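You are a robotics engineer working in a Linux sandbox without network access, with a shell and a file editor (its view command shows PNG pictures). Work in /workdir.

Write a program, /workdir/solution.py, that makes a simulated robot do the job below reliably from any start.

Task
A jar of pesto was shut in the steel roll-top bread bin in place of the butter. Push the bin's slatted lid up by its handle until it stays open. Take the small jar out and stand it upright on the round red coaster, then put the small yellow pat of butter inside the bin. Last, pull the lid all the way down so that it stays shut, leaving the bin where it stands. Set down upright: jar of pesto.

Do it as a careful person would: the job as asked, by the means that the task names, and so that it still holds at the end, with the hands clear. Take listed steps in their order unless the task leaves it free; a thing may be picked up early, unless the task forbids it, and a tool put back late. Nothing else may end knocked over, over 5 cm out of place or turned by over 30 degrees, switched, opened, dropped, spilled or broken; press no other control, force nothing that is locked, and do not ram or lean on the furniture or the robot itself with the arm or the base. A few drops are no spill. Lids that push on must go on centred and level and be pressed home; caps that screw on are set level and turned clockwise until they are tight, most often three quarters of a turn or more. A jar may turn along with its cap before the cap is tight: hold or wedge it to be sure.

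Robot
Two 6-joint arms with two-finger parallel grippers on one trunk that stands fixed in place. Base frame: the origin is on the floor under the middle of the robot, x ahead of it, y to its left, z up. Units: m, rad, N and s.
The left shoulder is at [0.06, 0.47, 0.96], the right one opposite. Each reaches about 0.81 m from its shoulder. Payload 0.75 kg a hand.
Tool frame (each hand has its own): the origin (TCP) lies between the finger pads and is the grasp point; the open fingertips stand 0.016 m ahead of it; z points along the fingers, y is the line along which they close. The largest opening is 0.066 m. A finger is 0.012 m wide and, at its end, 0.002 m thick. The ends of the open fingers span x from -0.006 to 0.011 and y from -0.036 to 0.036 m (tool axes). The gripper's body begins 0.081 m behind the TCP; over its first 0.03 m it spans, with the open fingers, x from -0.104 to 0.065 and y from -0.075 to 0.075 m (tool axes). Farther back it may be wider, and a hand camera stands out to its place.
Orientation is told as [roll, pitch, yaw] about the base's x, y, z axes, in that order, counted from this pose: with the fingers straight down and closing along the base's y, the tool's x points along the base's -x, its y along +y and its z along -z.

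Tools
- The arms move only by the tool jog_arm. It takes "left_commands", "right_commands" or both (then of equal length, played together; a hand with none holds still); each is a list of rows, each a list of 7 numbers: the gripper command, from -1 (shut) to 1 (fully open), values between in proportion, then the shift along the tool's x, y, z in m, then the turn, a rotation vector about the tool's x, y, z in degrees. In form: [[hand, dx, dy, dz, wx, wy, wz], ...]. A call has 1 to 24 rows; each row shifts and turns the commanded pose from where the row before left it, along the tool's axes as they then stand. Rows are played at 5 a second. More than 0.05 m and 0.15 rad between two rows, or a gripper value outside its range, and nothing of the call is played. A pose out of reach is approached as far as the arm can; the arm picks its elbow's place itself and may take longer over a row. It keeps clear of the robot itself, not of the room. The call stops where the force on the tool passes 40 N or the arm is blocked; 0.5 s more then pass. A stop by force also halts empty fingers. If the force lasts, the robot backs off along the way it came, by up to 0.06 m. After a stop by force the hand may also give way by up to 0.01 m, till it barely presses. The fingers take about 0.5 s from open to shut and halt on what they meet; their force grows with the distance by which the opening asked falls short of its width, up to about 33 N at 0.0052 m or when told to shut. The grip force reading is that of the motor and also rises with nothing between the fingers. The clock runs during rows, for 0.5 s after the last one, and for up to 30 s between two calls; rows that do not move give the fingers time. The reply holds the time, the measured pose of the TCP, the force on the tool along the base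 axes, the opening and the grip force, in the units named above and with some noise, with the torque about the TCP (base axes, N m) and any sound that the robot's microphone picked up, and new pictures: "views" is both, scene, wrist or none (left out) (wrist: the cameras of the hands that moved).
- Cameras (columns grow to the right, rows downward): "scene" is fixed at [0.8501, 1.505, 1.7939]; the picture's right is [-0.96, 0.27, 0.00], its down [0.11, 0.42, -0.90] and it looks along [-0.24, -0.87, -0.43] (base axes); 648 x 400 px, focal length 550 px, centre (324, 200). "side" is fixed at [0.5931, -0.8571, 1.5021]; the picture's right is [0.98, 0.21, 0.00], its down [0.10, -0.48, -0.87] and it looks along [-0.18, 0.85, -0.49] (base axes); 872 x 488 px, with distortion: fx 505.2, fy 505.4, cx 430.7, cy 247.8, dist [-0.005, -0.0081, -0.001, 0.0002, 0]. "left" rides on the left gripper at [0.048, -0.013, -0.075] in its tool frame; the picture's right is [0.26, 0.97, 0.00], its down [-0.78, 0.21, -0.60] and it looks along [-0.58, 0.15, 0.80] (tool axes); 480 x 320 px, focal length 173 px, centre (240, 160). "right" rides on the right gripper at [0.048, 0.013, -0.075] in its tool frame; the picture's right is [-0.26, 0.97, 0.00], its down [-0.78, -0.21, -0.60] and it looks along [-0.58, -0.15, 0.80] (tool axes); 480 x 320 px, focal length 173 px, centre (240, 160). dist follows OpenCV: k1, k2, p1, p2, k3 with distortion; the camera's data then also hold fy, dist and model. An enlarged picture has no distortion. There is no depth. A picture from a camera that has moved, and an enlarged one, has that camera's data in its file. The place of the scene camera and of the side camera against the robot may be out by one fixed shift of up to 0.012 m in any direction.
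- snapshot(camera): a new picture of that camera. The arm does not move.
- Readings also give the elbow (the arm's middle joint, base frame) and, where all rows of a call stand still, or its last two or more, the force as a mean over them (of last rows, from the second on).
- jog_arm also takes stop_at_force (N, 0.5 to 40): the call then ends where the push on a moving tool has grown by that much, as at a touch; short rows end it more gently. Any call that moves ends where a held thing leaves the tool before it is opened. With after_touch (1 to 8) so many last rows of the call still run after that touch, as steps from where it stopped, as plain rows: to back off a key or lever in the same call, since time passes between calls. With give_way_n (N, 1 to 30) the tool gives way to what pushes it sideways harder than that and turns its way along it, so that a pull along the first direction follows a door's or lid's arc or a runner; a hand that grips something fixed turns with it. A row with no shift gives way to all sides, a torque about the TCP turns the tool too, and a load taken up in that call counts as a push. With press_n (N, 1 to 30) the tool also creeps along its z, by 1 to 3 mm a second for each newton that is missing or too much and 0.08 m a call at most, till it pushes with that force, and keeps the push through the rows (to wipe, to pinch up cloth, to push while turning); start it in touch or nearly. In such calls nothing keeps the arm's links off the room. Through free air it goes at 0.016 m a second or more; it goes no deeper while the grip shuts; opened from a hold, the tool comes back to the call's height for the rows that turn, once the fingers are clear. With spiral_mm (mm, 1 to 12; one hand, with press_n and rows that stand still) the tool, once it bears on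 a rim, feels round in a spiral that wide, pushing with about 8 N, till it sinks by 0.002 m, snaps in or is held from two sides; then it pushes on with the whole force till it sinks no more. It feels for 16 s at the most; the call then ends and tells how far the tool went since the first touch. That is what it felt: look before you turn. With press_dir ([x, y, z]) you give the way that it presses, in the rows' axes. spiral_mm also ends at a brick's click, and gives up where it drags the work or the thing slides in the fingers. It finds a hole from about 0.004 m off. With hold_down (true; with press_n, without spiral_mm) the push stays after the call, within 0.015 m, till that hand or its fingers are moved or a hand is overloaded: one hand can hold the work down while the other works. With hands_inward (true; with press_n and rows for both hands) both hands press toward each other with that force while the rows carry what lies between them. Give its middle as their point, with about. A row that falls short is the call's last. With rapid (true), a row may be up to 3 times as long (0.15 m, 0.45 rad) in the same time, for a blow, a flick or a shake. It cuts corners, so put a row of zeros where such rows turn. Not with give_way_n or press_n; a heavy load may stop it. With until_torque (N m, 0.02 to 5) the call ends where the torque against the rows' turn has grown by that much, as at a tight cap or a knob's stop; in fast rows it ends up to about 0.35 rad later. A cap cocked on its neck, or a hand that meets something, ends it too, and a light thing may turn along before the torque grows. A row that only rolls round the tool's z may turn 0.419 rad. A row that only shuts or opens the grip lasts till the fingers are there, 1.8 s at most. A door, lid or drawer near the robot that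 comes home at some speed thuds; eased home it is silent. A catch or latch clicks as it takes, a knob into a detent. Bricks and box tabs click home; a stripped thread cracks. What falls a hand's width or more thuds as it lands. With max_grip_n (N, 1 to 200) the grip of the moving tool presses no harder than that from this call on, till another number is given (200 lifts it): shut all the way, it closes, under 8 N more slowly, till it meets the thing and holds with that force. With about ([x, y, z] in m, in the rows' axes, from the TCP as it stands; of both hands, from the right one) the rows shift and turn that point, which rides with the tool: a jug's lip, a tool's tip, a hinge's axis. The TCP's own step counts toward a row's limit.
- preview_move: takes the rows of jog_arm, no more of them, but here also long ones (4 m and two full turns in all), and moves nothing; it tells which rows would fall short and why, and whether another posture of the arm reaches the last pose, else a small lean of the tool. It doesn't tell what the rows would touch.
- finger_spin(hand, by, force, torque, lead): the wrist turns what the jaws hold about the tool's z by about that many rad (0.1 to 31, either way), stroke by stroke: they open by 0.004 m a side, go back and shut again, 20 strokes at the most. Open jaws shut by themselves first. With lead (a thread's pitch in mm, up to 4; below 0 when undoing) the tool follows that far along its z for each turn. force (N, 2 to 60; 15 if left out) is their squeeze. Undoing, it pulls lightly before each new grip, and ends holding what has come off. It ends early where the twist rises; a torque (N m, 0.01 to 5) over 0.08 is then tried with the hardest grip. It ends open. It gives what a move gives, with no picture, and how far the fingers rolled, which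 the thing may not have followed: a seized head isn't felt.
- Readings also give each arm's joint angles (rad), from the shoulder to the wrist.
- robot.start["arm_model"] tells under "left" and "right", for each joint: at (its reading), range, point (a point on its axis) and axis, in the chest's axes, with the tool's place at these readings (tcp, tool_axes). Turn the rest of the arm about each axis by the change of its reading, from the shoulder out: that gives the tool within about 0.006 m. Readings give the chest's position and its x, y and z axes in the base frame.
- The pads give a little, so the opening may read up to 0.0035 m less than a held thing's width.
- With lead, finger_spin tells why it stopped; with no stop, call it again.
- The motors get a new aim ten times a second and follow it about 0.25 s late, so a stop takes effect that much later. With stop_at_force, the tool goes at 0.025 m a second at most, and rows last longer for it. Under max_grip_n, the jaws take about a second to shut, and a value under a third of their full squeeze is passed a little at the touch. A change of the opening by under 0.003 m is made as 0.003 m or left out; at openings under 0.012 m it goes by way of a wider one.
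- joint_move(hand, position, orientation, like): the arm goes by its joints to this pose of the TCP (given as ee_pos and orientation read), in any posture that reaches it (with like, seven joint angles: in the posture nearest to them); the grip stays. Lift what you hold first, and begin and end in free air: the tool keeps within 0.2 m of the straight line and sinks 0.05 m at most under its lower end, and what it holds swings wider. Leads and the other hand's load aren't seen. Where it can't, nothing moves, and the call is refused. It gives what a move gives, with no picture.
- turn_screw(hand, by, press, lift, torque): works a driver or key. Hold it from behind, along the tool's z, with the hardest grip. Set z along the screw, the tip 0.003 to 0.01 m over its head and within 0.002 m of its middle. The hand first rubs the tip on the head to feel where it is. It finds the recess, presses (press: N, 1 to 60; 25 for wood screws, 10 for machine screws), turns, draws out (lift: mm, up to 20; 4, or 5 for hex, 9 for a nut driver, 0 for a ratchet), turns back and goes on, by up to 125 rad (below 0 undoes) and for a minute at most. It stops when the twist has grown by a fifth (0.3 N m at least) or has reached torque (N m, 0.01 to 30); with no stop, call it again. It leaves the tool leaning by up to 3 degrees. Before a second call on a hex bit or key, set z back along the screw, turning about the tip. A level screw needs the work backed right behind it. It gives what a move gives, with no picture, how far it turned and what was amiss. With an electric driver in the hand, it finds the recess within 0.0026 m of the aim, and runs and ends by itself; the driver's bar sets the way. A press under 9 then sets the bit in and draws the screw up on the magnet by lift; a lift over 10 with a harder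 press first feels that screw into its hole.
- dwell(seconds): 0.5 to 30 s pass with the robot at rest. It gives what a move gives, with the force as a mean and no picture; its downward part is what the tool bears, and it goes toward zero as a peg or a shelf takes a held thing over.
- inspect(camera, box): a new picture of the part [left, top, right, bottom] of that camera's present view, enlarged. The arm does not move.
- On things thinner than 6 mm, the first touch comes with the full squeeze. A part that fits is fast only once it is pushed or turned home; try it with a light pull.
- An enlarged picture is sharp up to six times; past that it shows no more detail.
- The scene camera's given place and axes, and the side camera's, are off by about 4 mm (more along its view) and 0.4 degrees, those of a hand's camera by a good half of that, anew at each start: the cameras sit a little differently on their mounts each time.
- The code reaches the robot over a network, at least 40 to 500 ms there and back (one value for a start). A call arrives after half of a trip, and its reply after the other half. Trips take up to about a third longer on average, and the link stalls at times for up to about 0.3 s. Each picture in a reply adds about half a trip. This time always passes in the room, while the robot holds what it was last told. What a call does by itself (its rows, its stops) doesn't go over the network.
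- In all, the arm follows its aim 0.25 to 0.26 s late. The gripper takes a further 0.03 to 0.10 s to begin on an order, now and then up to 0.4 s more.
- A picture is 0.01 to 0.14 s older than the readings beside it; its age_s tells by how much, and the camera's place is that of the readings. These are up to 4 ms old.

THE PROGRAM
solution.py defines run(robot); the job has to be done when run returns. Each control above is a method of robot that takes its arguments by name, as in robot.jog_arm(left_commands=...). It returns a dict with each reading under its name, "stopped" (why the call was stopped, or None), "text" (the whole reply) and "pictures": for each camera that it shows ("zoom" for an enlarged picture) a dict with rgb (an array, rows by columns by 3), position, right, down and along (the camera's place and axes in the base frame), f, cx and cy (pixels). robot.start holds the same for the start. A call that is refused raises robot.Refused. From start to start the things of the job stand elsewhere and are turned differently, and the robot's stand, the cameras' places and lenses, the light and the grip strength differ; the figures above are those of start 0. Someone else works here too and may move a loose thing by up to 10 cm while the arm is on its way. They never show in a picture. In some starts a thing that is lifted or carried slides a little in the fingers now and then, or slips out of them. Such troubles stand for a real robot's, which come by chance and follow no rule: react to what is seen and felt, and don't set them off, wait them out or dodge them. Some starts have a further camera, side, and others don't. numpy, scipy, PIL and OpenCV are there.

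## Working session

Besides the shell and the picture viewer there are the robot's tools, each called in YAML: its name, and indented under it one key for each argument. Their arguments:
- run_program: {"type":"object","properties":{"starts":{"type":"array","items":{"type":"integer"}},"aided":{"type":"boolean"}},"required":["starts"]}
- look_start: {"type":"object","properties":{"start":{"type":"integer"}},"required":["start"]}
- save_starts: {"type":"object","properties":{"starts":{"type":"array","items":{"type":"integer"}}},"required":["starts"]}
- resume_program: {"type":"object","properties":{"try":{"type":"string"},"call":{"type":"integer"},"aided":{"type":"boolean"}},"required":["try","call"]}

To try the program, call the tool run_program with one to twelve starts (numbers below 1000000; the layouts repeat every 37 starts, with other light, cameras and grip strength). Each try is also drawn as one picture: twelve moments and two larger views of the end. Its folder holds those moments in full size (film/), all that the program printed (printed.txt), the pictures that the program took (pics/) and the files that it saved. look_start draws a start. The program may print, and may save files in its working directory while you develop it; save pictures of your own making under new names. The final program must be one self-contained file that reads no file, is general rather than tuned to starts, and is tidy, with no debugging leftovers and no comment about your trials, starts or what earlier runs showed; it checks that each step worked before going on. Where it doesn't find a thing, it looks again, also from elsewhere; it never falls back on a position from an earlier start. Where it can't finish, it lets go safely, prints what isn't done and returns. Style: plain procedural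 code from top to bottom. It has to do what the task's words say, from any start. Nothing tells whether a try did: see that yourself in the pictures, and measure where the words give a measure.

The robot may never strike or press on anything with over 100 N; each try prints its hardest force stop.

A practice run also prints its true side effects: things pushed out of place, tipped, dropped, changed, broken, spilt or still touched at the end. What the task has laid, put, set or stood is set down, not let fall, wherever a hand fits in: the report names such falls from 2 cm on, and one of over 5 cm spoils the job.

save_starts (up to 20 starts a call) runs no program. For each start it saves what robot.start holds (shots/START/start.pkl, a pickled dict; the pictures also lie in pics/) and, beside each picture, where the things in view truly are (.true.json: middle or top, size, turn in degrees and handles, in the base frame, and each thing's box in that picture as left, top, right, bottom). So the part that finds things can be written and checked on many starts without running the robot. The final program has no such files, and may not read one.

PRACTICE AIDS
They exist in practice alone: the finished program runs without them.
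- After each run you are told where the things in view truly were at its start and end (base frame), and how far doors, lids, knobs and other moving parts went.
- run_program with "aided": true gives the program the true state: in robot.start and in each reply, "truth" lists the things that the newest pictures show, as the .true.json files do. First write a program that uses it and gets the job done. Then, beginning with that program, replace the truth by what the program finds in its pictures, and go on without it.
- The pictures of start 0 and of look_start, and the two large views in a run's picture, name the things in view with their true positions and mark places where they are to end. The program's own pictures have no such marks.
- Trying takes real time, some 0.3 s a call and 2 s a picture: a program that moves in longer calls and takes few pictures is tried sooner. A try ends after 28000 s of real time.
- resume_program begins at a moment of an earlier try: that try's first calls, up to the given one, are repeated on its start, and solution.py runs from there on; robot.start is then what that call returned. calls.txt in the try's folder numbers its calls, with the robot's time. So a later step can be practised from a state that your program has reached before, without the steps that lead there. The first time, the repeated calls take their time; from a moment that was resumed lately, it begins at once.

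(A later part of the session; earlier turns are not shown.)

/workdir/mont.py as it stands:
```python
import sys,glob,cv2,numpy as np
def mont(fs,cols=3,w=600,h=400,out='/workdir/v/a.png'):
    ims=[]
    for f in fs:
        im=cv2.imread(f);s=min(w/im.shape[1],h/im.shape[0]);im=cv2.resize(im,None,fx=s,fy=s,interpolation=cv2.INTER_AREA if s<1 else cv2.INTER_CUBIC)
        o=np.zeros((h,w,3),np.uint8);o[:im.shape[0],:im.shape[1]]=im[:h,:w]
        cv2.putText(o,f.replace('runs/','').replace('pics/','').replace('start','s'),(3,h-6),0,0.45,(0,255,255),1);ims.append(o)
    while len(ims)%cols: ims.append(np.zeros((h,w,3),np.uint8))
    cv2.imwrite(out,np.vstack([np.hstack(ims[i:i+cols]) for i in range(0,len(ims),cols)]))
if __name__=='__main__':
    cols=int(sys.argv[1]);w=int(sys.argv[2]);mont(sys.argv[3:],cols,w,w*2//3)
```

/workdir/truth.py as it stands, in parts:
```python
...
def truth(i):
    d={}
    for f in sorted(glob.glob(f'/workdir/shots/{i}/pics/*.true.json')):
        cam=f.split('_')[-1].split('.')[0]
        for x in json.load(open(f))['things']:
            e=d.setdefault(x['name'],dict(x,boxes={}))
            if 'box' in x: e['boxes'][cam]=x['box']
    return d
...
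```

View /workdir/v/a.png

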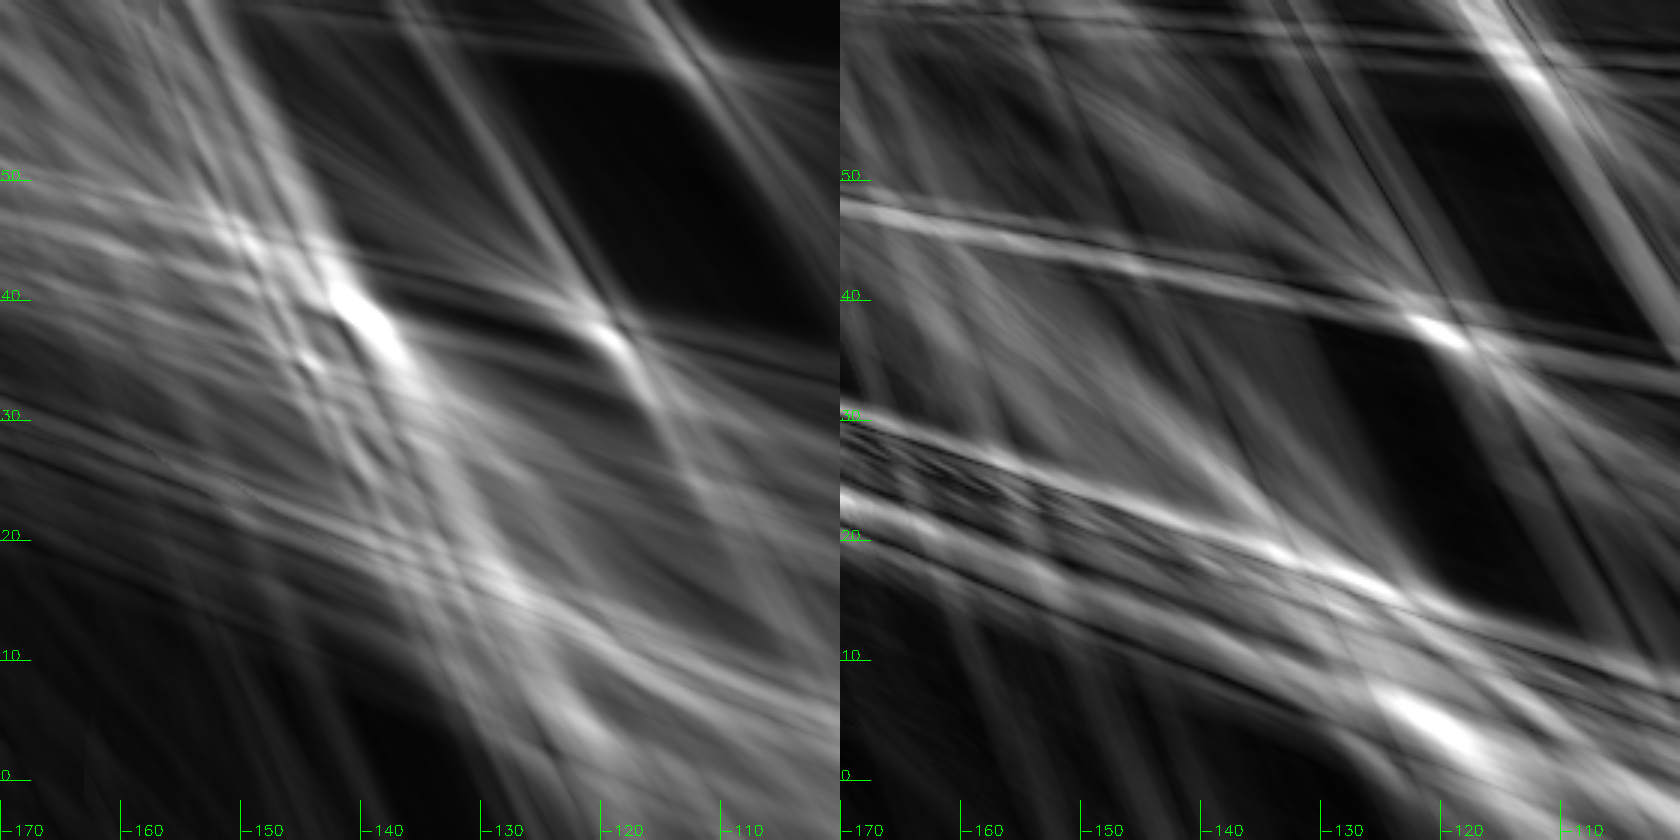

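```bash
cd /workdir; cat truth.py; python3 - <<'E'
from truth import *
import numpy as np
for i in range(37):
    T=truth(i); L=T['bread bin lid']; c=T['cork coaster']; b=T['butter pat']; j=T['jar of pesto']
    print(i,L['pivot'],round(np.degrees(np.arctan2(-L['axis'][0],L['axis'][1]))),'j',j['centre'][:2],j['yaw'],'c',c['centre'][:2],'b',b['centre'][:2],int(b['yaw']))
E
```

```text
import pickle, json, glob
def truth(i):
    d={}
    for f in sorted(glob.glob(f'/workdir/shots/{i}/pics/*.true.json')):
        cam=f.split('_')[-1].split('.')[0]
        for x in json.load(open(f))['things']:
            e=d.setdefault(x['name'],dict(x,boxes={}))
            if 'box' in x: e['boxes'][cam]=x['box']
    return d
def start(i): return pickle.load(open(f'/workdir/shots/{i}/start.pkl','rb'))
0 [0.608, 0.1, 1.044] 0 j [0.56, 0.03] -90.0 c [0.694, -0.229] b [0.692, -0.325] 23
1 [0.608, 0.2, 1.044] 0 j [0.56, 0.13] -90.0 c [0.536, -0.072] b [0.654, -0.32] -58
2 [0.608, 0.15, 1.044] 0 j [0.56, 0.08] -90.0 c [0.637, -0.154] b [0.543, -0.2] -26
3 [0.608, 0.2, 1.044] 0 j [0.56, 0.13] -90.0 c [0.529, -0.125] b [0.679, -0.253] -17Traceback (most recent call last):
  File "<stdin>", line 4, in <module>
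KeyError: 'jar of pesto'
```

```bash
cd /workdir; ls runs/008_start2/pics | grep png | tr '\n' ' '; python3 mont.py 3 640 $(ls runs/008_start2/pics/*.png | tail -n 9)
```

```text
000_left.png 000_right.png 000_scene.png 000_side.png 002_left.png 005_left.png 008_left.png 011_left.png 015_left.png 015_scene.png 017_left.png 017_scene.png 019_left.png 019_scene.png 021_left.png 021_scene.png 023_left.png 023_scene.png 028_scene.png 029_left.png 033_left.png 035_left.png 041_right.png 043_right.png 044_zoom.png 045_zoom.png 
```

View /workdir/v/a.png

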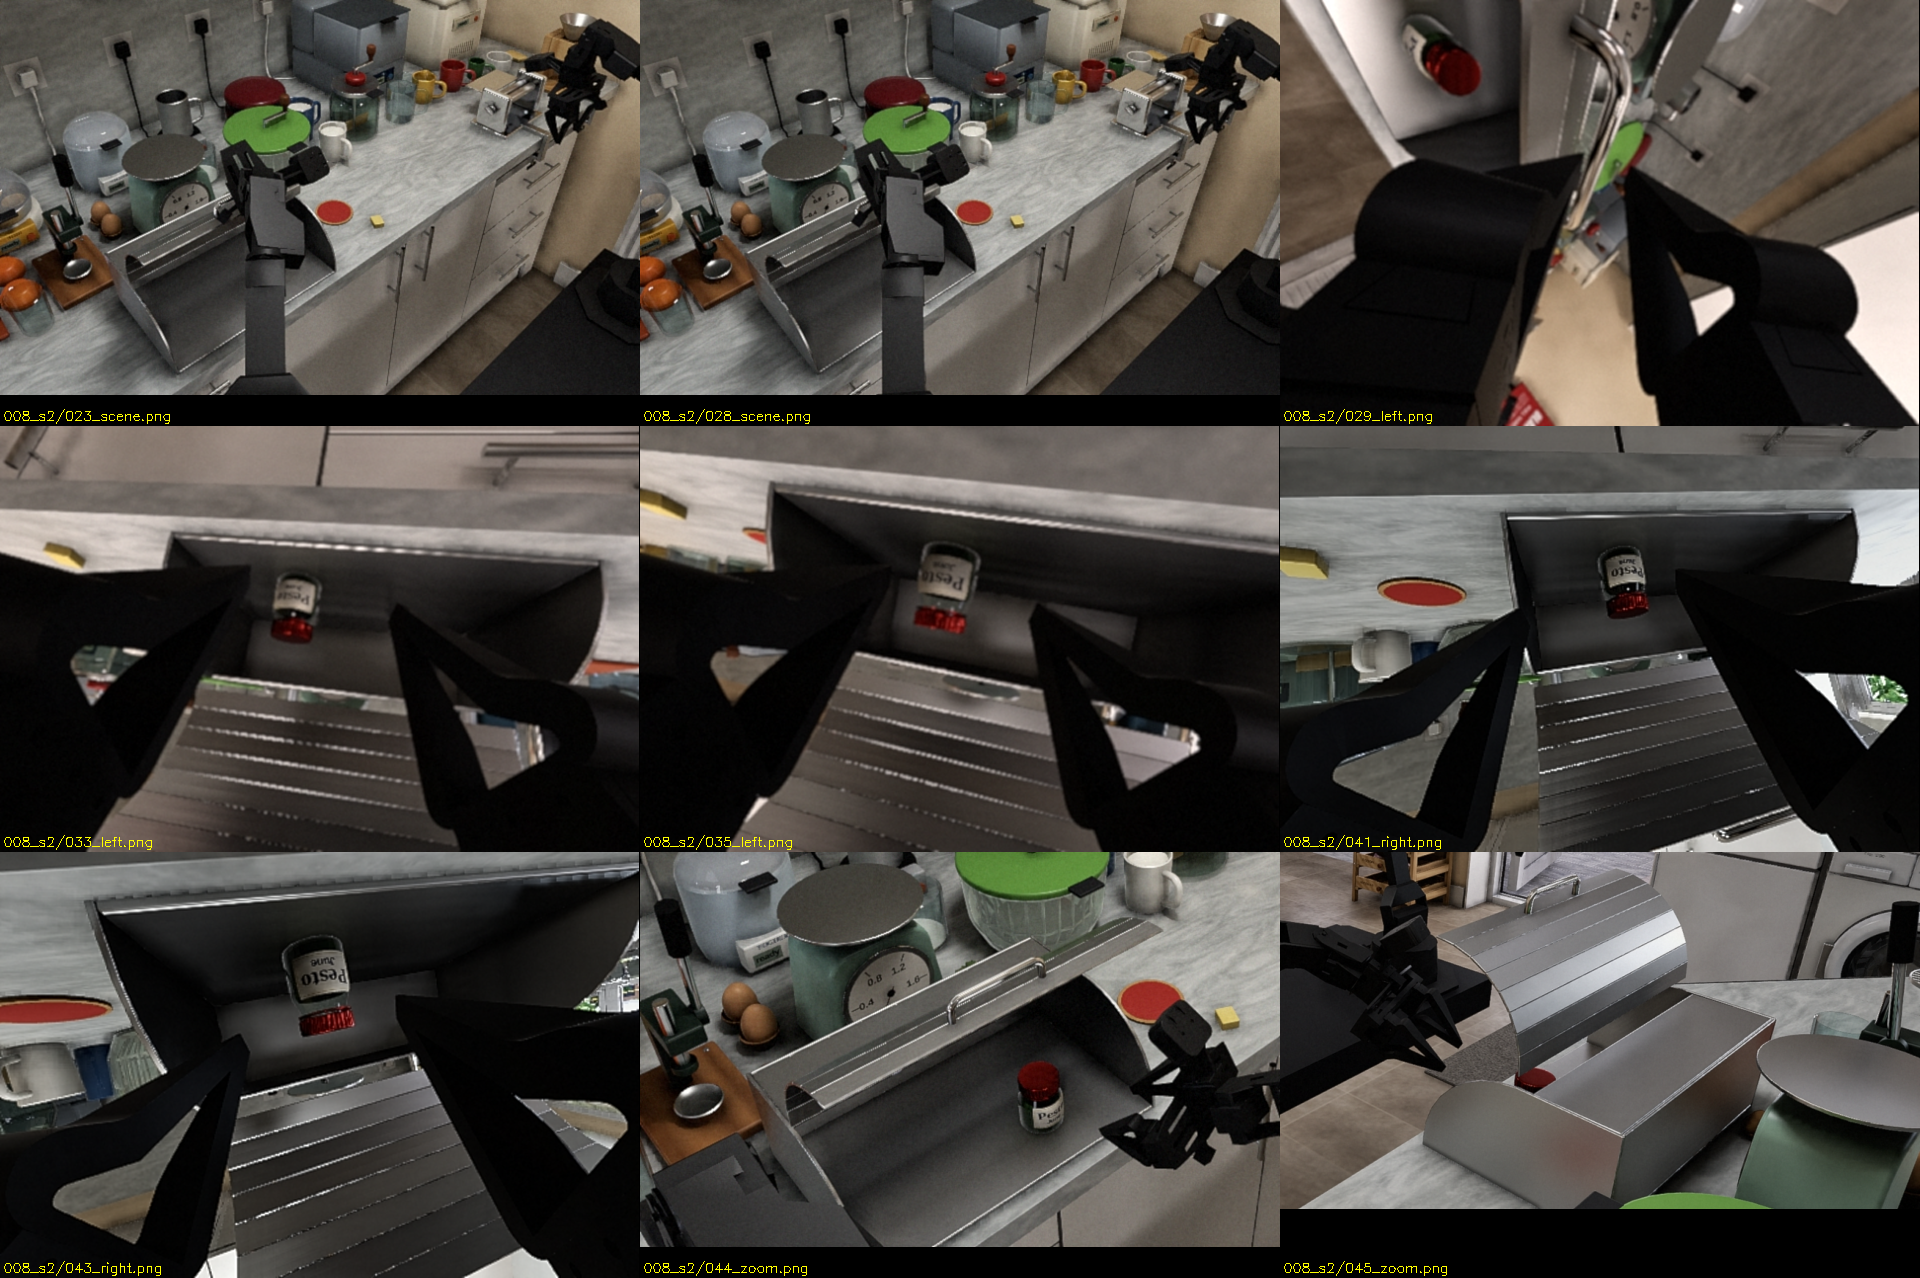

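```bash
cd /workdir; python3 - <<'E'
from truth import *
import numpy as np
for i in range(37):
    T=truth(i); L=T.get('bread bin lid'); c=T.get('cork coaster'); b=T.get('butter pat')
    print(i,L['pivot'],round(np.degrees(np.arctan2(-L['axis'][0],L['axis'][1]))),'c',c and c['centre'][:2],'b',b and (b['centre'][:2],int(b['yaw'])), {k[:4]:list(v['boxes']) for k,v in T.items() if k[:2] in('co','bu') and len(v['boxes'])<3} )
E
```

```text
0 [0.608, 0.1, 1.044] 0 c [0.694, -0.229] b ([0.692, -0.325], 23) {'cork': ['scene', 'side'], 'butt': ['right', 'side']}
1 [0.608, 0.2, 1.044] 0 c [0.536, -0.072] b ([0.654, -0.32], -58) {'cork': ['scene', 'side']}
2 [0.608, 0.15, 1.044] 0 c [0.637, -0.154] b ([0.543, -0.2], -26) {'butt': ['scene', 'side']}
3 [0.608, 0.2, 1.044] 0 c [0.529, -0.125] b ([0.679, -0.253], -17) {'cork': ['scene', 'side']}
4 [0.558, 0.05, 1.044] 0 c [0.643, -0.206] b ([0.545, -0.289], -65) {'butt': ['scene', 'side']}
5 [0.608, 0.15, 1.044] 0 c [0.527, -0.154] b ([0.631, -0.35], -77) {'cork': ['scene', 'side']}
6 [0.535, 0.034, 1.044] -2 c [0.506, -0.341] b ([0.452, -0.445], 47) {}
7 [0.558, 0.05, 1.044] 0 c [0.643, -0.258] b ([0.533, -0.419], 177) {}
8 [0.587, 0.144, 1.044] -10 c [0.62, -0.123] b ([0.512, -0.346], 46) {'cork': ['scene', 'side']}
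9 [0.535, 0.168, 1.044] 2 c [0.529, -0.141] b ([0.528, -0.383], 93) {}
10 [0.558, 0.05, 1.044] 0 c [0.572, -0.217] b ([0.45, -0.269], 58) {'cork': ['scene', 'side'], 'butt': ['scene', 'side']}
11 [0.558, 0.2, 1.044] 0 c [0.474, -0.051] b ([0.467, -0.256], -131) {'butt': ['scene', 'side']}
12 [0.537, 0.164, 1.044] 5 c [0.565, -0.14] b ([0.533, -0.261], 85) {'butt': ['scene', 'side']}
13 [0.55, 0.018, 1.044] 5 c [0.49, -0.251] b ([0.641, -0.345], 59) {'cork': ['scene', 'side']}
14 [0.558, 0.15, 1.044] 0 c [0.617, -0.217] b ([0.637, -0.374], 35) {}
15 [0.544, 0.054, 1.044] 4 c [0.638, -0.239] b ([0.501, -0.341], 78) {'cork': ['scene', 'side'], 'butt': ['scene', 'side']}
16 [0.545, 0.06, 1.044] 2 c [0.506, -0.2] b ([0.473, -0.295], -136) {'cork': ['scene', 'side'], 'butt': ['scene', 'side']}
17 [0.558, 0.2, 1.044] 0 c [0.532, -0.148] b ([0.628, -0.174], -154) {'cork': ['scene', 'side']}
18 [0.558, 0.15, 1.044] 0 c [0.579, -0.12] b ([0.555, -0.333], 98) {'cork': ['scene', 'side']}
19 [0.558, 0.2, 1.044] 0 c [0.572, -0.154] b ([0.607, -0.283], -85) {'cork': ['scene', 'side'], 'butt': ['scene', 'side']}
20 [0.558, 0.05, 1.044] 0 c [0.535, -0.31] b ([0.651, -0.32], 156) {'cork': ['scene', 'side']}
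21 [0.558, 0.05, 1.044] 0 c [0.636, -0.259] b ([0.515, -0.262], -163) {'cork': ['scene', 'side'], 'butt': ['scene', 'side']}
22 [0.546, 0.054, 1.044] -6 c [0.57, -0.22] b ([0.456, -0.231], 0) {'cork': ['scene', 'side']}
23 [0.558, 0.2, 1.044] 0 c [0.573, -0.101] b ([0.515, -0.251], 170) {'cork': ['scene', 'side'], 'butt': ['scene', 'side']}
24 [0.558, 0.15, 1.044] 0 c [0.55, -0.217] b ([0.594, -0.382], -25) {'cork': ['scene', 'side']}
25 [0.531, 0.133, 1.044] -2 c [0.578, -0.208] b ([0.652, -0.323], 18) {'cork': ['scene', 'side']}
26 [0.558, 0.15, 1.044] 0 c [0.56, -0.173] b ([0.553, -0.407], -113) {'cork': ['scene', 'side']}
27 [0.555, 0.162, 1.044] 3 c [0.498, -0.129] b ([0.574, -0.323], 37) {'butt': ['scene', 'side']}
28 [0.558, 0.05, 1.044] 0 c [0.582, -0.213] b ([0.48, -0.456], -162) {'cork': ['scene', 'side']}
29 [0.558, 0.25, 1.044] 0 c [0.485, -0.051] b ([0.467, -0.142], 74) {}
30 [0.532, 0.152, 1.044] 8 c [0.628, -0.13] b ([0.522, -0.211], 116) {'cork': ['scene', 'side']}
31 [0.558, 0.05, 1.044] 0 c [0.661, -0.229] b ([0.573, -0.238], -27) {'cork': ['scene', 'side'], 'butt': ['scene', 'side']}
32 [0.558, 0.25, 1.044] 0 c [0.499, 0.0] b ([0.571, -0.293], -37) {'butt': ['scene', 'side']}
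33 [0.558, 0.05, 1.044] 0 c [0.602, -0.228] b ([0.616, -0.366], 75) {'cork': ['scene', 'side']}
34 [0.558, 0.15, 1.044] 0 c [0.624, -0.16] b ([0.572, -0.284], 4) {'butt': ['scene', 'side']}
35 [0.558, 0.15, 1.044] 0 c [0.59, -0.189] b ([0.499, -0.307], -84) {'butt': ['scene', 'side']}
36 [0.608, 0.1, 1.044] 0 c [0.561, -0.231] b ([0.665, -0.222], -172) {'cork': ['scene', 'side'], 'butt': ['scene', 'side']}
```

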